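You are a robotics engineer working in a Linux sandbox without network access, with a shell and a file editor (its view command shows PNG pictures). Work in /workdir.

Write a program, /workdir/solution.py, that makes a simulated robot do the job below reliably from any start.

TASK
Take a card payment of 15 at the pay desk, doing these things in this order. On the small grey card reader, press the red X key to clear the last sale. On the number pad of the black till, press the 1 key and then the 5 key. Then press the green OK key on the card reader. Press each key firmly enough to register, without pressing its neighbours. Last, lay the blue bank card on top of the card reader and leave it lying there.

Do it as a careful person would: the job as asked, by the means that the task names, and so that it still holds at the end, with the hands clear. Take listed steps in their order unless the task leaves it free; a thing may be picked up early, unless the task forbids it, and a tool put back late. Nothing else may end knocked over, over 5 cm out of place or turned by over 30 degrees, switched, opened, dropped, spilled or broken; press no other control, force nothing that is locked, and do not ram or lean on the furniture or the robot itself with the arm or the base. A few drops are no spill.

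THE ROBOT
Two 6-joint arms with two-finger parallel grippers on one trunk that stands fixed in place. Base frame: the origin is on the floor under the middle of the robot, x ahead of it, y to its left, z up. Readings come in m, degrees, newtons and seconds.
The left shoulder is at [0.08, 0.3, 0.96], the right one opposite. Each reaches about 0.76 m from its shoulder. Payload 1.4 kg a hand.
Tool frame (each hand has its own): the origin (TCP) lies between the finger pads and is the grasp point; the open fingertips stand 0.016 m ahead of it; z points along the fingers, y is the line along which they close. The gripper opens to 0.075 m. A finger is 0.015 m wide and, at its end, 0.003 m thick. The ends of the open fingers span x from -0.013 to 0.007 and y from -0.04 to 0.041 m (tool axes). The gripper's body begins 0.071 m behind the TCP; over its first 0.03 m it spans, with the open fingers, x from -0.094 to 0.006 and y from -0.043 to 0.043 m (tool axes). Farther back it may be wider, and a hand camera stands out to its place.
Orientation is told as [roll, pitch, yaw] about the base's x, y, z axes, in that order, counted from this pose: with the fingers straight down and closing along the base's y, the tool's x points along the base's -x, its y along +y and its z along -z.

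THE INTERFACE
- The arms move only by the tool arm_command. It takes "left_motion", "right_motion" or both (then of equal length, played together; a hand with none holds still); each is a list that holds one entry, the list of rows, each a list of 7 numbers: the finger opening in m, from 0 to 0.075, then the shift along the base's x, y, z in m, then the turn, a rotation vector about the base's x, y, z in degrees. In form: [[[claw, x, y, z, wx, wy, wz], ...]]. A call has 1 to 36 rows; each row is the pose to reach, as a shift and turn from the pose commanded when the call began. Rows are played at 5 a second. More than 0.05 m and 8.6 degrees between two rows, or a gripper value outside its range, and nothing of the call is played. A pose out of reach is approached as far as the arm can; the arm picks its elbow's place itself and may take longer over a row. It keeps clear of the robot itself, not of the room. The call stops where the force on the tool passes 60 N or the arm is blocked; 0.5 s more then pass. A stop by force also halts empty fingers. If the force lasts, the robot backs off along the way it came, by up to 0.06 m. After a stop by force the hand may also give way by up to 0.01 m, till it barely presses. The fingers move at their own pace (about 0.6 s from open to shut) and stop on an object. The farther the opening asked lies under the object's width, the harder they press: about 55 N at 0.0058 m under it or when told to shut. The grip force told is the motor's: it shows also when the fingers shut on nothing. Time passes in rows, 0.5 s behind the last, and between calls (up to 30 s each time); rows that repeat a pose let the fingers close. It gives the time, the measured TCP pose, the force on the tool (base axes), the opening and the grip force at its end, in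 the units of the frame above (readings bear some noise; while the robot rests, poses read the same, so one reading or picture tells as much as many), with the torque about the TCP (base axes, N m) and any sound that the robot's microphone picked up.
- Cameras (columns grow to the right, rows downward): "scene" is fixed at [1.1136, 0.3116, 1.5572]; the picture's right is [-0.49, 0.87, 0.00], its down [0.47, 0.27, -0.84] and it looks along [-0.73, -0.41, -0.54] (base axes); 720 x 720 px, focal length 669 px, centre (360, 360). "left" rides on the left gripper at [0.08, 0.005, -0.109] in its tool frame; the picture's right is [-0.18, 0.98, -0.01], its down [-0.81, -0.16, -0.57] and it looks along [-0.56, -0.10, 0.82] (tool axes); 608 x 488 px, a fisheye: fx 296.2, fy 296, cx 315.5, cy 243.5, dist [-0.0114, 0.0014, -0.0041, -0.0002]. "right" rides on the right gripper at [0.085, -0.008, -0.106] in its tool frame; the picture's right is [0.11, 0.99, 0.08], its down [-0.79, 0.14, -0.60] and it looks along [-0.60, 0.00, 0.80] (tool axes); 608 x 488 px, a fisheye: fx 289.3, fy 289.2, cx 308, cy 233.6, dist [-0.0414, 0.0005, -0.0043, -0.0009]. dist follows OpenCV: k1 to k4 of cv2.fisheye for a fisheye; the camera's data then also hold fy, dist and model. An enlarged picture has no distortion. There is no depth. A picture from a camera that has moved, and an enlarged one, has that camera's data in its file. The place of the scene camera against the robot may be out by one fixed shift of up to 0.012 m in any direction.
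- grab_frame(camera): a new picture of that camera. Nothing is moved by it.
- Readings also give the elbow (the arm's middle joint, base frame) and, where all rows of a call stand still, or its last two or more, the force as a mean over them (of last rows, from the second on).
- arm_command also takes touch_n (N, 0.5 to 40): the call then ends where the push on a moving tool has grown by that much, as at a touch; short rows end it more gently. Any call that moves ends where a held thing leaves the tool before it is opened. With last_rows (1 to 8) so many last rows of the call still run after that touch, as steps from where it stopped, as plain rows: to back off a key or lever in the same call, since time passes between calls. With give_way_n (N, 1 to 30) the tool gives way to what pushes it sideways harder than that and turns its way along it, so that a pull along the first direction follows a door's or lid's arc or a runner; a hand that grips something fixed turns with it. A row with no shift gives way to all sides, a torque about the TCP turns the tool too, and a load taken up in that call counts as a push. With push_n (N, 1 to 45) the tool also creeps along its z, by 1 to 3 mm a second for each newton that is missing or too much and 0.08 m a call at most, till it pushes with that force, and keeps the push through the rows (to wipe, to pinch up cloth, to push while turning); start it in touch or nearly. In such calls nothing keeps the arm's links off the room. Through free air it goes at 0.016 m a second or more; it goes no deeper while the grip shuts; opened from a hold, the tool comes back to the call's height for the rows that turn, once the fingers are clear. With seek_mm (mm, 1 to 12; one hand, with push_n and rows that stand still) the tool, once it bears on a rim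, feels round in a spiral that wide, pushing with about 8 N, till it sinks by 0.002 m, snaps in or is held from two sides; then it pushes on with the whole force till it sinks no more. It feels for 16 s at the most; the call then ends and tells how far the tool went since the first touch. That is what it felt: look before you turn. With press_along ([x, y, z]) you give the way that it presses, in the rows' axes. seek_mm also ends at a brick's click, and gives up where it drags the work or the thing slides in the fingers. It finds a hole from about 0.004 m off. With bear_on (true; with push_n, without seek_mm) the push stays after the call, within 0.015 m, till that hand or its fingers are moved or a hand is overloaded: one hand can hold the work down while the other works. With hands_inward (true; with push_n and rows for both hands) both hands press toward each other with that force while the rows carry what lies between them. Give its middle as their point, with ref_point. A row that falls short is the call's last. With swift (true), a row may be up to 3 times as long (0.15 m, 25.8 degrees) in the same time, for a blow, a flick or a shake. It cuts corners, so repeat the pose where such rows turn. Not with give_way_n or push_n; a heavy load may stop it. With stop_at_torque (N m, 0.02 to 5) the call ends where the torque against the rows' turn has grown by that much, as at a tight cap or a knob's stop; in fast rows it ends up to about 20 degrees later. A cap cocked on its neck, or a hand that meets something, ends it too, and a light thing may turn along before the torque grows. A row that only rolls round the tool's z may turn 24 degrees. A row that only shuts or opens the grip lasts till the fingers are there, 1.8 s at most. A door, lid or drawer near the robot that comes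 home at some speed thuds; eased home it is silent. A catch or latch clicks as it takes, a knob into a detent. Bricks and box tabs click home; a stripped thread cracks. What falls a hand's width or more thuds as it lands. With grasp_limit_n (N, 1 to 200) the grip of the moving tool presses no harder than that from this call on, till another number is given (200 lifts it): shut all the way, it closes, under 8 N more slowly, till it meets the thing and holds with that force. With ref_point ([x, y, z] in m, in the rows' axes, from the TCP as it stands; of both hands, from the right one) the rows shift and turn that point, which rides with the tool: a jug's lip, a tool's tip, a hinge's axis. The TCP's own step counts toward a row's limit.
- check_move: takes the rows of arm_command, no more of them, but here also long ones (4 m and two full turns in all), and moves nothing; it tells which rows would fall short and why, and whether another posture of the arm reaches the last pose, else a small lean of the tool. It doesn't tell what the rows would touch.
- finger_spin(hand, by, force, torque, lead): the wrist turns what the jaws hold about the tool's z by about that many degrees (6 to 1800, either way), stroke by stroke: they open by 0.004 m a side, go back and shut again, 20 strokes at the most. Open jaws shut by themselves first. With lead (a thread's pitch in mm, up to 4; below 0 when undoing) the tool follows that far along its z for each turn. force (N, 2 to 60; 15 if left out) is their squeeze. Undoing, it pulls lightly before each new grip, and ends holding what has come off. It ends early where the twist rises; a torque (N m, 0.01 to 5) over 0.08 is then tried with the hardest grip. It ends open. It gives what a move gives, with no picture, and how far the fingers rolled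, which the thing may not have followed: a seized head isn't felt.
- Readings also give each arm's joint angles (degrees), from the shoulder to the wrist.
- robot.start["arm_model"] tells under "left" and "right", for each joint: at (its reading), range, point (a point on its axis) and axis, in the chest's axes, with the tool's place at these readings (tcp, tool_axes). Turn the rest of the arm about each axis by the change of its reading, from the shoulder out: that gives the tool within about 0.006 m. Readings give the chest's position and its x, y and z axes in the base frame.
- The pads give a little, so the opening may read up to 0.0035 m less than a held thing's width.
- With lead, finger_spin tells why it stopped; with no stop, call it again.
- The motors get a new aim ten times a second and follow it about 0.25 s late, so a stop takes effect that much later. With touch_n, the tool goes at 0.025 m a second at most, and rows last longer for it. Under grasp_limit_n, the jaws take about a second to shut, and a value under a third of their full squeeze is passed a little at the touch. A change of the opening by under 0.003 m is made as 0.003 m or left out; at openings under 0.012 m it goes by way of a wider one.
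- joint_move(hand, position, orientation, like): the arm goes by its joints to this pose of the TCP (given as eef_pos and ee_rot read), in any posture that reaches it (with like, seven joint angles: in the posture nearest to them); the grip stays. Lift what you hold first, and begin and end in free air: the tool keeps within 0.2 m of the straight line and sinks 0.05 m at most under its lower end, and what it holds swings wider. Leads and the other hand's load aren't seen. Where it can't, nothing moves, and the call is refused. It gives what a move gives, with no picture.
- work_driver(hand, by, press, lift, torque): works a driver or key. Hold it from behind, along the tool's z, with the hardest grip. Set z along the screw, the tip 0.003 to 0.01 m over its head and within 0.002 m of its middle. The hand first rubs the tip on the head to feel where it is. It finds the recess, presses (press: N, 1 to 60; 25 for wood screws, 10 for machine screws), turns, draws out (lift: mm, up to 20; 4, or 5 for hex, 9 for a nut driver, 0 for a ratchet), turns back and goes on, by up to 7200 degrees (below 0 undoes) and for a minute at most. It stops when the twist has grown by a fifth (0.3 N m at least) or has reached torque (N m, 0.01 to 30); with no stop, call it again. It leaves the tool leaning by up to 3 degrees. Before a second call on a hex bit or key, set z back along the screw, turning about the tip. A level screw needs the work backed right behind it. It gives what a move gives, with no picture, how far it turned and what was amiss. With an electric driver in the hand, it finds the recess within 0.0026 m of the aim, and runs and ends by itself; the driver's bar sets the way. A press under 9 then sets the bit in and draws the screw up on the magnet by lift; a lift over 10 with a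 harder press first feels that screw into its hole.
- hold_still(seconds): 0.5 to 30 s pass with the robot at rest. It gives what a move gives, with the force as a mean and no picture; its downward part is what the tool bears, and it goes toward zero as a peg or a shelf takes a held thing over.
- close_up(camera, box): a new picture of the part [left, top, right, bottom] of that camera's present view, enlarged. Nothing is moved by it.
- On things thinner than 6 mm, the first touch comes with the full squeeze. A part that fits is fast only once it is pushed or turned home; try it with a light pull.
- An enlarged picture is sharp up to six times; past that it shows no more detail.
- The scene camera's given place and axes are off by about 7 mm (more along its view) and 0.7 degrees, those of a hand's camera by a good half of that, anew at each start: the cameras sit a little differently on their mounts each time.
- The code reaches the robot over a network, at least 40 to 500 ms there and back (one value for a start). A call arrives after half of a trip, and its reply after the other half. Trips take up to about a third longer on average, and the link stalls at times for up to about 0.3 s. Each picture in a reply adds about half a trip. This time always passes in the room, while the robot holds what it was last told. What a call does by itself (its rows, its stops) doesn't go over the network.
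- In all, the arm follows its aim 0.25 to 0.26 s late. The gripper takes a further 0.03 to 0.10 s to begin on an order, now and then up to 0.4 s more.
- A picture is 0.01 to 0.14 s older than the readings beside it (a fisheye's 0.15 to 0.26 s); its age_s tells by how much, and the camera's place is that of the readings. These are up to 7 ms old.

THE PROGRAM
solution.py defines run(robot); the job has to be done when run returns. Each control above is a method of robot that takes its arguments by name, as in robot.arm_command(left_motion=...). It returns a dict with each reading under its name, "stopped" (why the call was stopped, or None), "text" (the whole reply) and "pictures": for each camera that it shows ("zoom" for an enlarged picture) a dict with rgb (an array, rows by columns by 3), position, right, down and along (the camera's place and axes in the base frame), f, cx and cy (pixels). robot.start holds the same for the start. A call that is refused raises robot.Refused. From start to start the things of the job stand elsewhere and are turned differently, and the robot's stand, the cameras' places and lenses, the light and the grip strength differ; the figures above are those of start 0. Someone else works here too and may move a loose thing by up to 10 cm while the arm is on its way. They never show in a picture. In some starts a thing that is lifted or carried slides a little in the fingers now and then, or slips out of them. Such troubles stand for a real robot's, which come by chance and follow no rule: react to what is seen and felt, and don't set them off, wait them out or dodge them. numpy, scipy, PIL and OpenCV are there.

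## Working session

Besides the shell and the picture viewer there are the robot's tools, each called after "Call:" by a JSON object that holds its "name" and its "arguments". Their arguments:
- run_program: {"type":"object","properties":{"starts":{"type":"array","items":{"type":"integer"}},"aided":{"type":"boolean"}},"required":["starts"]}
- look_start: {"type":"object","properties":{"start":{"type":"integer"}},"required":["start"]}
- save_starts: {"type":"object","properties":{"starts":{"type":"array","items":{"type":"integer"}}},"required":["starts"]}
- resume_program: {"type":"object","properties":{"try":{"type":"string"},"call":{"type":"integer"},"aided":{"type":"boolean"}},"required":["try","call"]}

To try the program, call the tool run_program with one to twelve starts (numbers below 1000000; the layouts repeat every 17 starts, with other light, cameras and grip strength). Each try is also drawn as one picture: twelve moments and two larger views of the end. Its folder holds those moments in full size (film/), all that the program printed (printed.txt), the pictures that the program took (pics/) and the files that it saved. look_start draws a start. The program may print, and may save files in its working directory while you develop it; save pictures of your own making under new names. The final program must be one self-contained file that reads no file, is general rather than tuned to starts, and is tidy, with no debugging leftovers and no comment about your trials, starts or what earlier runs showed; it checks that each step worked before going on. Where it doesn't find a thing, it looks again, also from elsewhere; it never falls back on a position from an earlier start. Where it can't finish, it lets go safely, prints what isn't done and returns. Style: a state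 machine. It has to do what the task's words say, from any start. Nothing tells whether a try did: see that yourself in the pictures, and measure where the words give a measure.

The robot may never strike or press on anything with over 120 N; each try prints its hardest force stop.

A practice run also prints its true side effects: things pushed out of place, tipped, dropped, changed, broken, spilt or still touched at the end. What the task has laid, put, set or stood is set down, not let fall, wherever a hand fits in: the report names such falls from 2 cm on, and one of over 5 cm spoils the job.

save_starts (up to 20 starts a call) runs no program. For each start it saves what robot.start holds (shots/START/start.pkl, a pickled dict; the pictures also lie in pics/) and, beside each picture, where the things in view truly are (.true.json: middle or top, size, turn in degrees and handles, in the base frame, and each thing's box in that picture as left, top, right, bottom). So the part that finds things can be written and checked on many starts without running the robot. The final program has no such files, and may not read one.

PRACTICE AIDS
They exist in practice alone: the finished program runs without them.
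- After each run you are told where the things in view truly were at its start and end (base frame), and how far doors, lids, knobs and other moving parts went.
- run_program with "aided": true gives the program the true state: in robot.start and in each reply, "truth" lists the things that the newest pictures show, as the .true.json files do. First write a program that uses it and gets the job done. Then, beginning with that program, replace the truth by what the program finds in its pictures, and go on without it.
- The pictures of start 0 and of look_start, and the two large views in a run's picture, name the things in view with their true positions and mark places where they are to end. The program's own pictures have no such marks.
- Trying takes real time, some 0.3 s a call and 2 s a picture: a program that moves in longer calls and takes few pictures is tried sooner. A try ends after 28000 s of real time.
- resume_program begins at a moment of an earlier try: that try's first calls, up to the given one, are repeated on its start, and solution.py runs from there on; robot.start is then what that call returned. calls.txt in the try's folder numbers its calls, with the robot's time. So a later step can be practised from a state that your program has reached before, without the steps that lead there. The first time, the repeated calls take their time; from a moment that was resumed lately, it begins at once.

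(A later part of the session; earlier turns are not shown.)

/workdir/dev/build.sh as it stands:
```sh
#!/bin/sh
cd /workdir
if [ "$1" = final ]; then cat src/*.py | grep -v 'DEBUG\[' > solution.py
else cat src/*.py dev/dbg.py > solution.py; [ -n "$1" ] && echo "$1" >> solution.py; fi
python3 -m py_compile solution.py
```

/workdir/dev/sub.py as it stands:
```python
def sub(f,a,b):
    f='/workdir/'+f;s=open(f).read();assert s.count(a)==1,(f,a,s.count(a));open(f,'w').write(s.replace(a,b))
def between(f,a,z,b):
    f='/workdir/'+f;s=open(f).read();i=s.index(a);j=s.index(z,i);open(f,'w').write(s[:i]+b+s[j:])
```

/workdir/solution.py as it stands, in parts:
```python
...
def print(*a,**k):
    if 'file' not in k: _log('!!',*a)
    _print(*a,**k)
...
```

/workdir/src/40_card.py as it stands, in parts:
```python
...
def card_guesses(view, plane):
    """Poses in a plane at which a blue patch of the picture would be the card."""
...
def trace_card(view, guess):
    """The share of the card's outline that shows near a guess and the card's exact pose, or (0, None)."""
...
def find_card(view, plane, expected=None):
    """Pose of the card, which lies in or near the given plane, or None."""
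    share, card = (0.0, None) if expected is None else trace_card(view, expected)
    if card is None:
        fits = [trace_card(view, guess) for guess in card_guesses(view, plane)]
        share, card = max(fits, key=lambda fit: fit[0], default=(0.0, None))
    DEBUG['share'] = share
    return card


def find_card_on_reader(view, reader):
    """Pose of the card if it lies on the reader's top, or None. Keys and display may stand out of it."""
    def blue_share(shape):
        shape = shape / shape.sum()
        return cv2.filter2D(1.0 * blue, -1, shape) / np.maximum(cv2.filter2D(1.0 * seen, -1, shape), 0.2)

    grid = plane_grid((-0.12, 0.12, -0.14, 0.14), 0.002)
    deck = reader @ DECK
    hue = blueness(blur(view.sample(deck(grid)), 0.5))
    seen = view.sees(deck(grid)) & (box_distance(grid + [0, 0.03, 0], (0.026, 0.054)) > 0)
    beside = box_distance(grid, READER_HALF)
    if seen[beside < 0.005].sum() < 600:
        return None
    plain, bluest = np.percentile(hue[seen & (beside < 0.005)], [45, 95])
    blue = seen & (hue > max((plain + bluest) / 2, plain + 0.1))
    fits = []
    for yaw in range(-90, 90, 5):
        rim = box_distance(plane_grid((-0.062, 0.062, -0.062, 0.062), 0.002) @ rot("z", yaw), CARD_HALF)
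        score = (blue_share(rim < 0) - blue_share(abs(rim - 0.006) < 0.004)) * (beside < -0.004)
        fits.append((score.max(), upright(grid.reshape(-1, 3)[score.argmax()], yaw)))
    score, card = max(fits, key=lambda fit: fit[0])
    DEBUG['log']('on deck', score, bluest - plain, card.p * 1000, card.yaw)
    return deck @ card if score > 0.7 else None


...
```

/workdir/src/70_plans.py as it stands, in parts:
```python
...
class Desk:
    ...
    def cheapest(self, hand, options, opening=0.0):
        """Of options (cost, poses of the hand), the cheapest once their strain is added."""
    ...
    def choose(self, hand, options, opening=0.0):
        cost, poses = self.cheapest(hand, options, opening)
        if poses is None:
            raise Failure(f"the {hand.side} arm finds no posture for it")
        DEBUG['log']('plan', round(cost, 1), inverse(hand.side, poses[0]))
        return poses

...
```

```bash
cd /workdir && dev/build.sh final && wc -l solution.py && grep -n -i -E "debug|truth|open\(|pickle|start [0-9]|trial" solution.py; awk 'length>120{print "long",NR}' solution.py; python3 - <<'E'
import ast,re,collections
s=open('/workdir/solution.py').read()
print('3+ blank lines at',[s[:m.start()].count('\n') for m in re.finditer(r'\n{4,}',s)],'trailing ws',len(re.findall(r' +\n',s)))
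t=ast.parse(s)
used=collections.Counter(n.id for n in ast.walk(t) if isinstance(n,ast.Name) and isinstance(n.ctx,ast.Load))
used.update(n.attr for n in ast.walk(t) if isinstance(n,ast.Attribute) and isinstance(n.ctx,ast.Load))
defs=set()
for n in ast.walk(t):
    if isinstance(n,(ast.FunctionDef,ast.ClassDef)): defs.add(n.name)
    if isinstance(n,ast.alias): defs.add(n.asname or n.name)
    if isinstance(n,ast.Name) and isinstance(n.ctx,ast.Store): defs.add(n.id)
    if isinstance(n,ast.Attribute) and isinstance(n.ctx,ast.Store): defs.add(n.attr)
print('unused',[d for d in defs if not used[d] and not d.startswith('_')])
for f in ast.walk(t):
    if isinstance(f,ast.FunctionDef):
        L={n.id for n in ast.walk(f) if isinstance(n,ast.Name) and isinstance(n.ctx,ast.Load)}
        S={n.id for n in ast.walk(f) if isinstance(n,ast.Name) and isinstance(n.ctx,ast.Store)}|{a.arg for a in f.args.args}
        if S-L-{'_','self'}: print(f.name,S-L-{'_','self'})
E
```

```text
1626 solution.py
3+ blank lines at [] trailing ws 0
unused []
find_card {'share'}
choose {'cost'}
```

```bash
cd /workdir && python3 - <<'E'
exec(open('dev/sub.py').read())
between('src/40_card.py',"    share, card = (0.0, None) if expected is None","def find_card_on_reader",'''    card = None if expected is None else trace_card(view, expected)[1]
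    if card is None:
        fits = [trace_card(view, guess) for guess in card_guesses(view, plane)]
        _, card = max(fits, key=lambda fit: fit[0], default=(0.0, None))
    return card


''')
sub('src/70_plans.py',"        cost, poses = self.cheapest(hand, options, opening)\n        if poses is None","        _, poses = self.cheapest(hand, options, opening)\n        if poses is None")
sub('src/70_plans.py',"round(cost, 1)","round(_, 1)")
E
dev/build.sh final && cp solution.py dev/final_candidate1.py && md5sum solution.py
```

```text
f6f6f8485062363050388867873a3860  solution.py
```

Call:
{"name": "run_program", "arguments": {"starts": [5100,5101,5102,5103,5104,5105,5106,5107,5108]}}

```text
start 5100: the program ran to its end; ended at 241 s after 138 calls; force stops 0; side effects: none; picture: runs/033_start5100/film.png
truly, at the start (base frame, m): card reader cancel key middle [0.557, -0.003, 0.924], slid to -0.0 (shut 0.0, open 0.002); till one key middle [0.65, -0.27, 1.061], slid to -0.0 (shut 0.0, open 0.002); till five key middle [0.672, -0.295, 1.068], slid to -0.0 (shut 0.0, open 0.002); card reader enter key middle [0.563, 0.029, 0.924], slid to -0.0 (shut 0.0, open 0.002); bank card middle [0.565, 0.144, 0.9], turned -175.0 degrees; card reader middle [0.488, 0.027, 0.926], turned 79.0 degrees; salad token middle [0.461, 0.325, 0.902], turned -66.0 degrees; salad token middle [0.532, 0.382, 0.902], turned -169.0 degrees; salad token middle [0.506, 0.444, 0.902], turned -104.0 degrees; salad token middle [0.506, 0.517, 0.902], turned -148.0 degrees; card reader five key middle [0.528, 0.019, 0.93], slid to -0.0 (shut 0.0, open 0.002); salad token middle [0.428, 0.629, 0.902], turned -131.0 degrees; till cash key middle [0.623, -0.414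, 1.053], slid to -0.0 (shut 0.0, open 0.002); index card middle [0.603, 0.526, 0.901], turned -46.0 degrees
truly, at the end (base frame, m): card reader cancel key middle [0.556, -0.003, 0.924], slid to -0.0 (shut 0.0, open 0.002); till one key middle [0.65, -0.27, 1.061], slid to -0.0 (shut 0.0, open 0.002); till five key middle [0.672, -0.295, 1.068], slid to -0.0 (shut 0.0, open 0.002); card reader enter key middle [0.562, 0.03, 0.924], slid to -0.0 (shut 0.0, open 0.002); bank card middle [0.511, 0.027, 0.935], turned 115.0 degrees; card reader middle [0.487, 0.028, 0.926], turned 79.0 degrees; salad token middle [0.461, 0.325, 0.902], turned -66.0 degrees; salad token middle [0.506, 0.444, 0.902], turned -104.0 degrees; salad token middle [0.506, 0.517, 0.902], turned -148.0 degrees; salad token middle [0.532, 0.382, 0.902], turned -169.0 degrees; salad token middle [0.428, 0.629, 0.902], turned -131.0 degrees; till cash key middle [0.623, -0.414, 1.053], slid to -0.0 (shut 0.0, open 0.002); index card middle [0.603, 0.526, 0.901], turned -46.0 degrees; till void key middle [0.691, -0.416, 1.075], slid to -0.0 (shut 0.0, open 0.002)
truly, parts that move: card reader cancel key slides from 0 (shut) to 2 (open) mm: -0 at the start, -0 to 2 on the way, -0 at the end; till one key slides from 0 (shut) to 2 (open) mm: -0 at the start, -0 to 2 on the way, -0 at the end; till five key slides from 0 (shut) to 2 (open) mm: -0 at the start, -0 to 2 on the way, -0 at the end; card reader enter key slides from 0 (shut) to 2 (open) mm: -0 at the start, -0 to 2 on the way, -0 at the end; card reader five key slides from 0 (shut) to 2 (open) mm: -0 at the start, -0 to -0 on the way, -0 at the end; till cash key slides from 0 (shut) to 2 (open) mm: -0 at the start, -0 to -0 on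 the way, -0 at the end; till void key slides from 0 (shut) to 2 (open) mm: -0 at the start, -0 to -0 on the way, -0 at the end; till cash drawer slides from 0 (shut) to 300 (open) mm: 0 at the start, 0 to 0 on the way, 0 at the end
The payment is taken and the card lies on the card reader.

start 5101: the program ran to its end; ended at 309 s after 164 calls; force stops 0; side effects: none; picture: runs/033_start5101/film.png
truly, at the start (base frame, m): card reader cancel key middle [0.387, 0.107, 0.919], slid to -0.0 (shut 0.0, open 0.002); till one key middle [0.602, -0.317, 1.055], slid to -0.0 (shut 0.0, open 0.002); till five key middle [0.623, -0.342, 1.063], slid to -0.0 (shut 0.0, open 0.002); card reader enter key middle [0.375, 0.077, 0.919], slid to -0.0 (shut 0.0, open 0.002); bank card middle [0.521, 0.287, 0.895], turned -110.0 degrees; card reader middle [0.449, 0.065, 0.921], turned -112.0 degrees; salad token middle [0.38, 0.432, 0.897], turned -19.0 degrees; salad token middle [0.472, 0.336, 0.897], turned -77.0 degrees; salad token middle [0.471, 0.4, 0.897], turned -115.0 degrees; card reader five key middle [0.411, 0.08, 0.925], slid to -0.0 (shut 0.0, open 0.002); salad token middle [0.393, 0.518, 0.897], turned -150.0 degrees; salad token middle [0.487, 0.469, 0.897], turned 172.0 degrees; till void key middle [0.639, -0.464, 1.07], slid to -0.0 (shut 0.0, open 0.002); index card middle [0.585, 0.575, 0.895], turned -97.0 degrees; till cash drawer middle [0.625, -0.344, 0.931], slid to 0.0 (shut 0.0, open 0.3); ink pad middle [0.737, 0.328, 0.902], turned -136.0 degrees
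truly, at the end (base frame, m): card reader cancel key middle [0.387, 0.107, 0.919], slid to -0.0 (shut 0.0, open 0.002); till one key middle [0.602, -0.317, 1.055], slid to -0.0 (shut 0.0, open 0.002); till five key middle [0.623, -0.342, 1.063], slid to -0.0 (shut 0.0, open 0.002); card reader enter key middle [0.375, 0.077, 0.919], slid to -0.0 (shut 0.0, open 0.002); bank card middle [0.433, 0.062, 0.931], turned 76.0 degrees; card reader middle [0.449, 0.065, 0.921], turned -112.0 degrees; salad token middle [0.38, 0.432, 0.897], turned -18.0 degrees; salad token middle [0.393, 0.518, 0.897], turned -150.0 degrees; salad token middle [0.471, 0.4, 0.897], turned -115.0 degrees; salad token middle [0.472, 0.336, 0.897], turned -77.0 degrees; salad token middle [0.487, 0.469, 0.897], turned 172.0 degrees; till cash key middle [0.57, -0.459, 1.048], slid to -0.0 (shut 0.0, open 0.002); till void key middle [0.639, -0.464, 1.07], slid to -0.0 (shut 0.0, open 0.002); card reader five key middle [0.411, 0.08, 0.925], slid to -0.0 (shut 0.0, open 0.002); index card middle [0.585, 0.575, 0.895], turned -97.0 degrees; till cash drawer middle [0.625, -0.344, 0.931], slid to 0.0 (shut 0.0, open 0.3)
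truly, parts that move: card reader cancel key slides from 0 (shut) to 2 (open) mm: -0 at the start, -0 to 2 on the way, -0 at the end; till one key slides from 0 (shut) to 2 (open) mm: -0 at the start, -0 to 2 on the way, -0 at the end; till five key slides from 0 (shut) to 2 (open) mm: -0 at the start, -0 to 2 on the way, -0 at the end; card reader enter key slides from 0 (shut) to 2 (open) mm: -0 at the start, -0 to 2 on the way, -0 at the end; card reader five key slides from 0 (shut) to 2 (open) mm: -0 at the start, -0 to -0 on the way, -0 at the end; till void key slides from 0 (shut) to 2 (open) mm: -0 at the start, -0 to -0 on the way, -0 at the end; till cash drawer slides from 0 (shut) to 300 (open) mm: 0 at the start, 0 to 0 on the way, 0 at the end; till cash key slides from 0 (shut) to 2 (open) mm: -0 at the start, -0 to -0 on the way, -0 at the end
The payment is taken and the card lies on the card reader.

start 5102: the program ran to its end; ended at 185 s after 110 calls; force stops 0; side effects: none; picture: runs/033_start5102/film.png
truly, at the start (base frame, m): card reader cancel key middle [0.664, 0.166, 0.927], slid to -0.0 (shut 0.0, open 0.002); till one key middle [0.617, -0.203, 1.064], slid to -0.0 (shut 0.0, open 0.002); till five key middle [0.639, -0.228, 1.071], slid to -0.0 (shut 0.0, open 0.002); card reader enter key middle [0.632, 0.174, 0.927], slid to -0.0 (shut 0.0, open 0.002); bank card middle [0.449, 0.159, 0.903], turned -23.0 degrees; card reader middle [0.63, 0.099, 0.929], turned 166.0 degrees; salad token middle [0.425, 0.386, 0.905], turned -62.0 degrees; salad token middle [0.46, 0.465, 0.905], turned -138.0 degrees; salad token middle [0.473, 0.526, 0.905], turned 99.0 degrees; salad token middle [0.434,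 0.605, 0.905], turned -151.0 degrees; index card middle [0.572, 0.503, 0.904], turned -130.0 degrees; till cash key middle [0.588, -0.346, 1.056], slid to -0.0 (shut 0.0, open 0.002); card reader five key middle [0.64, 0.139, 0.933], slid to -0.0 (shut 0.0, open 0.002); rubber stamp middle [0.724, 0.334, 0.942], turned -72.0 degrees; till void key middle [0.656, -0.349, 1.078], slid to -0.0 (shut 0.0, open 0.002)
truly, at the end (base frame, m): card reader cancel key middle [0.665, 0.165, 0.927], slid to -0.0 (shut 0.0, open 0.002); till one key middle [0.617, -0.203, 1.064], slid to -0.0 (shut 0.0, open 0.002); till five key middle [0.639, -0.228, 1.071], slid to -0.0 (shut 0.0, open 0.002); card reader enter key middle [0.633, 0.173, 0.927], slid to -0.0 (shut 0.0, open 0.002); bank card middle [0.639, 0.104, 0.938], turned -15.0 degrees; card reader middle [0.63, 0.098, 0.929], turned 165.0 degrees; salad token middle [0.425, 0.386, 0.905], turned -62.0 degrees; salad token middle [0.46, 0.465, 0.905], turned -138.0 degrees; salad token middle [0.473, 0.526, 0.905], turned 99.0 degrees; salad token middle [0.434, 0.605, 0.905], turned -151.0 degrees; till cash key middle [0.588, -0.346, 1.056], slid to -0.0 (shut 0.0, open 0.002); index card middle [0.572, 0.503, 0.904], turned -130.0 degrees; till void key middle [0.656, -0.349, 1.078], slid to -0.0 (shut 0.0, open 0.002); salad token middle [0.48, 0.702, 0.905], turned -67.0 degrees; till cash drawer middle [0.641, -0.23, 0.939], slid to 0.0 (shut 0.0, open 0.3)
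truly, parts that move: card reader cancel key slides from 0 (shut) to 2 (open) mm: -0 at the start, -0 to 2 on the way, -0 at the end; till one key slides from 0 (shut) to 2 (open) mm: -0 at the start, -0 to 2 on the way, -0 at the end; till five key slides from 0 (shut) to 2 (open) mm: -0 at the start, -0 to 2 on the way, -0 at the end; card reader enter key slides from 0 (shut) to 2 (open) mm: -0 at the start, -0 to 2 on the way, -0 at the end; till cash key slides from 0 (shut) to 2 (open) mm: -0 at the start, -0 to -0 on the way, -0 at the end; card reader five key slides from 0 (shut) to 2 (open) mm: -0 at the start, -0 to -0 on the way, -0 at the end; till void key slides from 0 (shut) to 2 (open) mm: -0 at the start, -0 to -0 on the way, -0 at the end; till cash drawer slides from 0 (shut) to 300 (open) mm: 0 at the start, 0 to 0 on the way, 0 at the end
The payment is taken and the card lies on the card reader.

start 5103: the program ran to its end; ended at 189 s after 108 calls; force stops 0; side effects: none; picture: runs/033_start5103/film.png
truly, at the start (base frame, m): card reader cancel key middle [0.54, 0.241, 0.916], slid to -0.0 (shut 0.0, open 0.002); till one key middle [0.644, -0.281, 1.052], slid to -0.0 (shut 0.0, open 0.002); till five key middle [0.665, -0.307, 1.06], slid to -0.0 (shut 0.0, open 0.002); card reader enter key middle [0.514, 0.22, 0.916], slid to -0.0 (shut 0.0, open 0.002); bank card middle [0.416, 0.238, 0.892], turned 22.0 degrees; card reader middle [0.572, 0.172, 0.918], turned -142.0 degrees; salad token middle [0.536, 0.341, 0.894], turned -69.0 degrees; salad token middle [0.499, 0.444, 0.894], turned -65.0 degrees; card reader five key middle [0.547, 0.205, 0.922], slid to -0.0 (shut 0.0, open 0.002); salad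 token middle [0.478, 0.52, 0.894], turned 167.0 degrees; salad token middle [0.557, 0.446, 0.894], turned 171.0 degrees; till cash key middle [0.61, -0.423, 1.045], slid to -0.0 (shut 0.0, open 0.002); salad token middle [0.549, 0.555, 0.894], turned -69.0 degrees; till void key middle [0.679, -0.428, 1.067], slid to -0.0 (shut 0.0, open 0.002)
truly, at the end (base frame, m): card reader cancel key middle [0.54, 0.241, 0.916], slid to -0.0 (shut 0.0, open 0.002); till one key middle [0.644, -0.281, 1.052], slid to -0.0 (shut 0.0, open 0.002); till five key middle [0.665, -0.307, 1.06], slid to -0.0 (shut 0.0, open 0.002); card reader enter key middle [0.514, 0.22, 0.916], slid to -0.0 (shut 0.0, open 0.002); bank card middle [0.571, 0.181, 0.927], turned 39.0 degrees; card reader middle [0.572, 0.172, 0.918], turned -142.0 degrees; salad token middle [0.499, 0.444, 0.894], turned -65.0 degrees; salad token middle [0.478, 0.52, 0.894], turned 167.0 degrees; salad token middle [0.536, 0.341, 0.894], turned -69.0 degrees; till cash key middle [0.61, -0.423, 1.045], slid to -0.0 (shut 0.0, open 0.002); salad token middle [0.557, 0.446, 0.894], turned 171.0 degrees; salad token middle [0.549, 0.555, 0.894], turned -69.0 degrees; card reader five key middle [0.547, 0.205, 0.922], slid to -0.0 (shut 0.0, open 0.002); till void key middle [0.679, -0.428, 1.067], slid to -0.0 (shut 0.0, open 0.002); till cash drawer middle [0.667, -0.308, 0.928], slid to 0.0 (shut 0.0, open 0.3)
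truly, parts that move: card reader cancel key slides from 0 (shut) to 2 (open) mm: -0 at the start, -0 to 2 on the way, -0 at the end; till one key slides from 0 (shut) to 2 (open) mm: -0 at the start, -0 to 2 on the way, -0 at the end; till five key slides from 0 (shut) to 2 (open) mm: -0 at the start, -0 to 2 on the way, -0 at the end; card reader enter key slides from 0 (shut) to 2 (open) mm: -0 at the start, -0 to 2 on the way, -0 at the end; card reader five key slides from 0 (shut) to 2 (open) mm: -0 at the start, -0 to -0 on the way, -0 at the end; till cash key slides from 0 (shut) to 2 (open) mm: -0 at the start, -0 to -0 on the way, -0 at the end; till void key slides from 0 (shut) to 2 (open) mm: -0 at the start, -0 to -0 on the way, -0 at the end; till cash drawer slides from 0 (shut) to 300 (open) mm: 0 at the start, 0 to 0 on the way, 0 at the end
The payment is taken and the card lies on the card reader.

start 5104: the program ran to its end; ended at 264 s after 131 calls; force stops 0; side effects: none; picture: runs/033_start5104/film.png
truly, at the start (base frame, m): card reader cancel key middle [0.441, 0.136, 0.923], slid to -0.0 (shut 0.0, open 0.002); till one key middle [0.637, -0.306, 1.06], slid to -0.0 (shut 0.0, open 0.002); till five key middle [0.657, -0.333, 1.067], slid to -0.0 (shut 0.0, open 0.002); card reader enter key middle [0.427, 0.107, 0.923], slid to -0.0 (shut 0.0, open 0.002); bank card middle [0.536, 0.246, 0.899], turned 80.0 degrees; card reader middle [0.5, 0.089, 0.925], turned -116.0 degrees; salad token middle [0.455, 0.434, 0.901], turned -71.0 degrees; salad token middle [0.523, 0.34, 0.901], turned -55.0 degrees; card reader five key middle [0.463, 0.107, 0.929], slid to -0.0 (shut 0.0, open 0.002); salad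 token middle [0.556, 0.432, 0.901], turned 175.0 degrees; salad token middle [0.53, 0.542, 0.901], turned -14.0 degrees; till cash key middle [0.598, -0.447, 1.052], slid to -0.0 (shut 0.0, open 0.002); salad token middle [0.57, 0.586, 0.901], turned -103.0 degrees; till void key middle [0.667, -0.454, 1.074], slid to -0.0 (shut 0.0, open 0.002)
truly, at the end (base frame, m): card reader cancel key middle [0.441, 0.136, 0.923], slid to -0.0 (shut 0.0, open 0.002); till one key middle [0.637, -0.306, 1.06], slid to -0.0 (shut 0.0, open 0.002); till five key middle [0.657, -0.333, 1.067], slid to -0.0 (shut 0.0, open 0.002); card reader enter key middle [0.427, 0.107, 0.923], slid to -0.0 (shut 0.0, open 0.002); bank card middle [0.486, 0.1, 0.935], turned 49.0 degrees; card reader middle [0.5, 0.089, 0.925], turned -116.0 degrees; salad token middle [0.455, 0.434, 0.901], turned -71.0 degrees; salad token middle [0.523, 0.34, 0.901], turned -55.0 degrees; till cash key middle [0.598, -0.447, 1.052], slid to -0.0 (shut 0.0, open 0.002); salad token middle [0.556, 0.432, 0.901], turned 175.0 degrees; salad token middle [0.53, 0.542, 0.901], turned -14.0 degrees; card reader five key middle [0.463, 0.107, 0.929], slid to -0.0 (shut 0.0, open 0.002); salad token middle [0.57, 0.586, 0.901], turned -103.0 degrees; till void key middle [0.667, -0.454, 1.074], slid to -0.0 (shut 0.0, open 0.002); till cash drawer middle [0.659, -0.334, 0.935], slid to 0.0 (shut 0.0, open 0.3)
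truly, parts that move: card reader cancel key slides from 0 (shut) to 2 (open) mm: -0 at the start, -0 to 2 on the way, -0 at the end; till one key slides from 0 (shut) to 2 (open) mm: -0 at the start, -0 to 2 on the way, -0 at the end; till five key slides from 0 (shut) to 2 (open) mm: -0 at the start, -0 to 2 on the way, -0 at the end; card reader enter key slides from 0 (shut) to 2 (open) mm: -0 at the start, -0 to 2 on the way, -0 at the end; card reader five key slides from 0 (shut) to 2 (open) mm: -0 at the start, -0 to -0 on the way, -0 at the end; till cash key slides from 0 (shut) to 2 (open) mm: -0 at the start, -0 to -0 on the way, -0 at the end; till void key slides from 0 (shut) to 2 (open) mm: -0 at the start, -0 to -0 on the way, -0 at the end; till cash drawer slides from 0 (shut) to 300 (open) mm: 0 at the start, 0 to 0 on the way, 0 at the end
The payment is taken and the card lies on the card reader.

start 5105: the program ran to its end; ended at 250 s after 128 calls; force stops 0; side effects: none; picture: runs/033_start5105/film.png
truly, at the start (base frame, m): card reader cancel key middle [0.581, 0.142, 0.917], slid to -0.0 (shut 0.0, open 0.002); till one key middle [0.675, -0.311, 1.053], slid to -0.0 (shut 0.0, open 0.002); till five key middle [0.7, -0.333, 1.061], slid to -0.0 (shut 0.0, open 0.002); card reader enter key middle [0.554, 0.123, 0.917], slid to -0.0 (shut 0.0, open 0.002); bank card middle [0.532, 0.21, 0.893], turned -163.0 degrees; card reader middle [0.61, 0.073, 0.919], turned -145.0 degrees; salad token middle [0.347, 0.385, 0.895], turned -60.0 degrees; salad token middle [0.363, 0.56, 0.895], turned 42.0 degrees; salad token middle [0.353, 0.323, 0.895], turned -40.0 degrees; salad token middle [0.463, 0.497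, 0.895], turned -159.0 degrees; salad token middle [0.431, 0.326, 0.895], turned -146.0 degrees; index card middle [0.535, 0.531, 0.893], turned -112.0 degrees; grow kit middle [0.514, -0.198, 0.612], turned -50.0 degrees; grow kit middle [0.554, -0.352, 0.612], turned -88.0 degrees; till cash drawer middle [0.703, -0.334, 0.929], slid to 0.0 (shut 0.0, open 0.3); till cash key middle [0.665, -0.457, 1.046], slid to -0.0 (shut 0.0, open 0.002)
truly, at the end (base frame, m): card reader cancel key middle [0.584, 0.141, 0.917], slid to -0.0 (shut 0.0, open 0.002); till one key middle [0.675, -0.311, 1.053], slid to -0.0 (shut 0.0, open 0.002); till five key middle [0.7, -0.333, 1.061], slid to -0.0 (shut 0.0, open 0.002); card reader enter key middle [0.556, 0.123, 0.917], slid to -0.0 (shut 0.0, open 0.002); bank card middle [0.61, 0.083, 0.929], turned -146.0 degrees; card reader middle [0.612, 0.071, 0.919], turned -146.0 degrees; salad token middle [0.347, 0.385, 0.895], turned -60.0 degrees; salad token middle [0.353, 0.323, 0.895], turned -40.0 degrees; salad token middle [0.363, 0.56, 0.895], turned 42.0 degrees; salad token middle [0.431, 0.326, 0.895], turned -146.0 degrees; salad token middle [0.463, 0.497, 0.895], turned -159.0 degrees; index card middle [0.535, 0.531, 0.893], turned -112.0 degrees; till cash key middle [0.665, -0.457, 1.046], slid to -0.0 (shut 0.0, open 0.002)
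truly, parts that move: card reader cancel key slides from 0 (shut) to 2 (open) mm: -0 at the start, -0 to 2 on the way, -0 at the end; till one key slides from 0 (shut) to 2 (open) mm: -0 at the start, -0 to 2 on the way, -0 at the end; till five key slides from 0 (shut) to 2 (open) mm: -0 at the start, -0 to 2 on the way, -0 at the end; card reader enter key slides from 0 (shut) to 2 (open) mm: -0 at the start, -0 to 2 on the way, -0 at the end; till cash drawer slides from 0 (shut) to 300 (open) mm: 0 at the start, 0 to 0 on the way, 0 at the end; till cash key slides from 0 (shut) to 2 (open) mm: -0 at the start, -0 to -0 on the way, -0 at the end; bags drawer slides from 0 (shut) to 334 (open) mm: 0 at the start, 0 to 0 on the way, 0 at the end; card reader five key slides from 0 (shut) to 2 (open) mm: -0 at the start, -0 to -0 on the way, -0 at the end
The payment is taken and the card lies on the card reader.

start 5106: the program ran to its end; ended at 220 s after 118 calls; force stops 0; side effects: none; picture: runs/033_start5106/film.png
truly, at the start (base frame, m): card reader cancel key middle [0.494, 0.194, 0.92], slid to -0.0 (shut 0.0, open 0.002); till one key middle [0.658, -0.212, 1.056], slid to -0.0 (shut 0.0, open 0.002); till five key middle [0.683, -0.234, 1.064], slid to -0.0 (shut 0.0, open 0.002); card reader enter key middle [0.461, 0.199, 0.92], slid to -0.0 (shut 0.0, open 0.002); bank card middle [0.332, 0.304, 0.896], turned -164.0 degrees; card reader middle [0.466, 0.124, 0.922], turned 171.0 degrees; salad token middle [0.322, 0.401, 0.898], turned 120.0 degrees; salad token middle [0.327, 0.544, 0.898], turned 162.0 degrees; salad token middle [0.414, 0.511, 0.898], turned -67.0 degrees; salad token middle [0.31, 0.659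, 0.898], turned -76.0 degrees; salad token middle [0.445, 0.412, 0.898], turned 164.0 degrees; grow kit middle [0.49, -0.382, 0.619], turned -76.0 degrees; grow kit middle [0.45, -0.082, 0.619], turned -82.0 degrees; index card middle [0.489, 0.702, 0.897], turned -89.0 degrees; grow kit middle [0.581, -0.253, 0.619], turned -37.0 degrees; till cash key middle [0.65, -0.358, 1.049], slid to -0.0 (shut 0.0, open 0.002)
truly, at the end (base frame, m): card reader cancel key middle [0.494, 0.194, 0.92], slid to -0.0 (shut 0.0, open 0.002); till one key middle [0.658, -0.212, 1.056], slid to -0.0 (shut 0.0, open 0.002); till five key middle [0.683, -0.234, 1.064], slid to -0.0 (shut 0.0, open 0.002); card reader enter key middle [0.461, 0.199, 0.92], slid to -0.0 (shut 0.0, open 0.002); bank card middle [0.48, 0.136, 0.932], turned 169.0 degrees; card reader middle [0.466, 0.124, 0.922], turned 171.0 degrees; salad token middle [0.322, 0.401, 0.898], turned 120.0 degrees; salad token middle [0.327, 0.544, 0.898], turned 162.0 degrees; salad token middle [0.414, 0.511, 0.898], turned -67.0 degrees; salad token middle [0.445, 0.412, 0.898], turned 164.0 degrees; salad token middle [0.31, 0.659, 0.898], turned -76.0 degrees; card reader five key middle [0.472, 0.164, 0.926], slid to -0.0 (shut 0.0, open 0.002); till cash key middle [0.65, -0.358, 1.049], slid to -0.0 (shut 0.0, open 0.002); index card middle [0.489, 0.702, 0.897], turned -89.0 degrees; ink pad middle [0.657, 0.519, 0.903], turned -134.0 degrees
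truly, parts that move: card reader cancel key slides from 0 (shut) to 2 (open) mm: -0 at the start, -0 to 2 on the way, -0 at the end; till one key slides from 0 (shut) to 2 (open) mm: -0 at the start, -0 to 2 on the way, -0 at the end; till five key slides from 0 (shut) to 2 (open) mm: -0 at the start, -0 to 2 on the way, -0 at the end; card reader enter key slides from 0 (shut) to 2 (open) mm: -0 at the start, -0 to 2 on the way, -0 at the end; till cash key slides from 0 (shut) to 2 (open) mm: -0 at the start, -0 to -0 on the way, -0 at the end; card reader five key slides from 0 (shut) to 2 (open) mm: -0 at the start, -0 to -0 on the way, -0 at the end; till cash drawer slides from 0 (shut) to 300 (open) mm: 0 at the start, 0 to 0 on the way, 0 at the end; till void key slides from 0 (shut) to 2 (open) mm: -0 at the start, -0 to -0 on the way, -0 at the end
The payment is taken and the card lies on the card reader.

start 5107: the program ran to its end; ended at 256 s after 140 calls; force stops 0; side effects: none; picture: runs/033_start5107/film.png
truly, at the start (base frame, m): card reader cancel key middle [0.629, 0.269, 0.923], slid to -0.0 (shut 0.0, open 0.002); till one key middle [0.636, -0.299, 1.06], slid to -0.0 (shut 0.0, open 0.002); till five key middle [0.657, -0.325, 1.067], slid to -0.0 (shut 0.0, open 0.002); card reader enter key middle [0.605, 0.291, 0.923], slid to -0.0 (shut 0.0, open 0.002); bank card middle [0.437, 0.247, 0.899], turned -177.0 degrees; card reader middle [0.568, 0.225, 0.925], turned 138.0 degrees; salad token middle [0.423, 0.386, 0.901], turned -6.0 degrees; salad token middle [0.414, 0.471, 0.901], turned -70.0 degrees; salad token middle [0.509, 0.385, 0.901], turned -154.0 degrees; card reader five key middle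 [0.595, 0.256, 0.93], slid to -0.0 (shut 0.0, open 0.002); salad token middle [0.545, 0.506, 0.901], turned -107.0 degrees; till cash key middle [0.605, -0.442, 1.053], slid to -0.0 (shut 0.0, open 0.002); salad token middle [0.507, 0.607, 0.901], turned -97.0 degrees; till void key middle [0.673, -0.446, 1.074], slid to -0.0 (shut 0.0, open 0.002)
truly, at the end (base frame, m): card reader cancel key middle [0.629, 0.269, 0.923], slid to -0.0 (shut 0.0, open 0.002); till one key middle [0.636, -0.299, 1.06], slid to -0.0 (shut 0.0, open 0.002); till five key middle [0.657, -0.325, 1.067], slid to -0.0 (shut 0.0, open 0.002); card reader enter key middle [0.605, 0.291, 0.923], slid to -0.0 (shut 0.0, open 0.002); bank card middle [0.575, 0.232, 0.936], turned 145.0 degrees; card reader middle [0.568, 0.225, 0.925], turned 138.0 degrees; salad token middle [0.414, 0.471, 0.901], turned -70.0 degrees; salad token middle [0.423, 0.386, 0.901], turned -6.0 degrees; salad token middle [0.509, 0.385, 0.901], turned -154.0 degrees; salad token middle [0.545, 0.506, 0.901], turned -107.0 degrees; till cash key middle [0.605, -0.442, 1.053], slid to -0.0 (shut 0.0, open 0.002); salad token middle [0.507, 0.607, 0.901], turned -97.0 degrees; card reader five key middle [0.595, 0.256, 0.93], slid to -0.0 (shut 0.0, open 0.002); till void key middle [0.673, -0.446, 1.074], slid to -0.0 (shut 0.0, open 0.002); index card middle [0.612, 0.628, 0.9], turned -83.0 degrees; till cash drawer middle [0.659, -0.326, 0.935], slid to 0.0 (shut 0.0, open 0.3)
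truly, parts that move: card reader cancel key slides from 0 (shut) to 2 (open) mm: -0 at the start, -0 to 2 on the way, -0 at the end; till one key slides from 0 (shut) to 2 (open) mm: -0 at the start, -0 to 2 on the way, -0 at the end; till five key slides from 0 (shut) to 2 (open) mm: -0 at the start, -0 to 2 on the way, -0 at the end; card reader enter key slides from 0 (shut) to 2 (open) mm: -0 at the start, -0 to 2 on the way, -0 at the end; card reader five key slides from 0 (shut) to 2 (open) mm: -0 at the start, -0 to -0 on the way, -0 at the end; till cash key slides from 0 (shut) to 2 (open) mm: -0 at the start, -0 to -0 on the way, -0 at the end; till void key slides from 0 (shut) to 2 (open) mm: -0 at the start, -0 to -0 on the way, -0 at the end; till cash drawer slides from 0 (shut) to 300 (open) mm: 0 at the start, 0 to 0 on the way, 0 at the end
Trouble while sliding the card to the counter's edge: the card is not where it was expected
The payment is taken and the card lies on the card reader.

start 5108: the program ran to its end; ended at 254 s after 135 calls; force stops 0; side effects: none; picture: runs/033_start5108/film.png
truly, at the start (base frame, m): card reader cancel key middle [0.573, 0.037, 0.915], slid to -0.0 (shut 0.0, open 0.002); till one key middle [0.664, -0.258, 1.051], slid to -0.0 (shut 0.0, open 0.002); till five key middle [0.687, -0.281, 1.059], slid to -0.0 (shut 0.0, open 0.002); card reader enter key middle [0.606, 0.039, 0.915], slid to -0.0 (shut 0.0, open 0.002); bank card middle [0.458, 0.302, 0.891], turned 158.0 degrees; card reader middle [0.586, 0.111, 0.917], turned 3.0 degrees; salad token middle [0.39, 0.347, 0.893], turned 40.0 degrees; salad token middle [0.39, 0.418, 0.893], turned -118.0 degrees; salad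 token middle [0.456, 0.427, 0.893], turned -79.0 degrees; salad token middle [0.424, 0.546, 0.893], turned -55.0 degrees; card reader five key middle [0.588, 0.07, 0.921], slid to -0.0 (shut 0.0, open 0.002); grow kit middle [0.502, -0.248, 0.613], turned -55.0 degrees; grow kit middle [0.467, 0.087, 0.613], turned -85.0 degrees; grow kit middle [0.499, -0.434, 0.613], turned -67.0 degrees; salad token middle [0.501, 0.564, 0.893], turned -19.0 degrees; till cash drawer middle [0.69, -0.282, 0.927], slid to 0.0 (shut 0.0, open 0.3)
truly, at the end (base frame, m): card reader cancel key middle [0.575, 0.036, 0.915], slid to -0.0 (shut 0.0, open 0.002); till one key middle [0.664, -0.258, 1.051], slid to -0.0 (shut 0.0, open 0.002); till five key middle [0.687, -0.281, 1.059], slid to -0.0 (shut 0.0, open 0.002); card reader enter key middle [0.608, 0.038, 0.915], slid to -0.0 (shut 0.0, open 0.002); bank card middle [0.593, 0.104, 0.925], turned -179.0 degrees; card reader middle [0.587, 0.111, 0.917], turned 4.0 degrees; salad token middle [0.39, 0.418, 0.893], turned -118.0 degrees; salad token middle [0.39, 0.347, 0.893], turned 40.0 degrees; salad token middle [0.456, 0.427, 0.893], turned -79.0 degrees; salad token middle [0.424, 0.546, 0.893], turned -55.0 degrees; salad token middle [0.501, 0.564, 0.893], turned -19.0 degrees; till cash key middle [0.645, -0.402, 1.044], slid to -0.0 (shut 0.0, open 0.002); index card middle [0.573, 0.57, 0.891], turned -58.0 degrees
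truly, parts that move: card reader cancel key slides from 0 (shut) to 2 (open) mm: -0 at the start, -0 to 2 on the way, -0 at the end; till one key slides from 0 (shut) to 2 (open) mm: -0 at the start, -0 to 2 on the way, -0 at the end; till five key slides from 0 (shut) to 2 (open) mm: -0 at the start, -0 to 2 on the way, -0 at the end; card reader enter key slides from 0 (shut) to 2 (open) mm: -0 at the start, -0 to 2 on the way, -0 at the end; card reader five key slides from 0 (shut) to 2 (open) mm: -0 at the start, -0 to -0 on the way, -0 at the end; till cash drawer slides from 0 (shut) to 300 (open) mm: 0 at the start, 0 to 0 on the way, 0 at the end; till cash key slides from 0 (shut) to 2 (open) mm: -0 at the start, -0 to -0 on the way, -0 at the end; till void key slides from 0 (shut) to 2 (open) mm: -0 at the start, -0 to -0 on the way, -0 at the end
The payment is taken and the card lies on the card reader.
```

```bash
cd /workdir && md5sum solution.py dev/final_candidate1.py && wc -l solution.py && ls
```

```text
f6f6f8485062363050388867873a3860  solution.py
f6f6f8485062363050388867873a3860  dev/final_candidate1.py
1626 solution.py
__pycache__
dev
pics
runs
shots
solution.py
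src
start0
```

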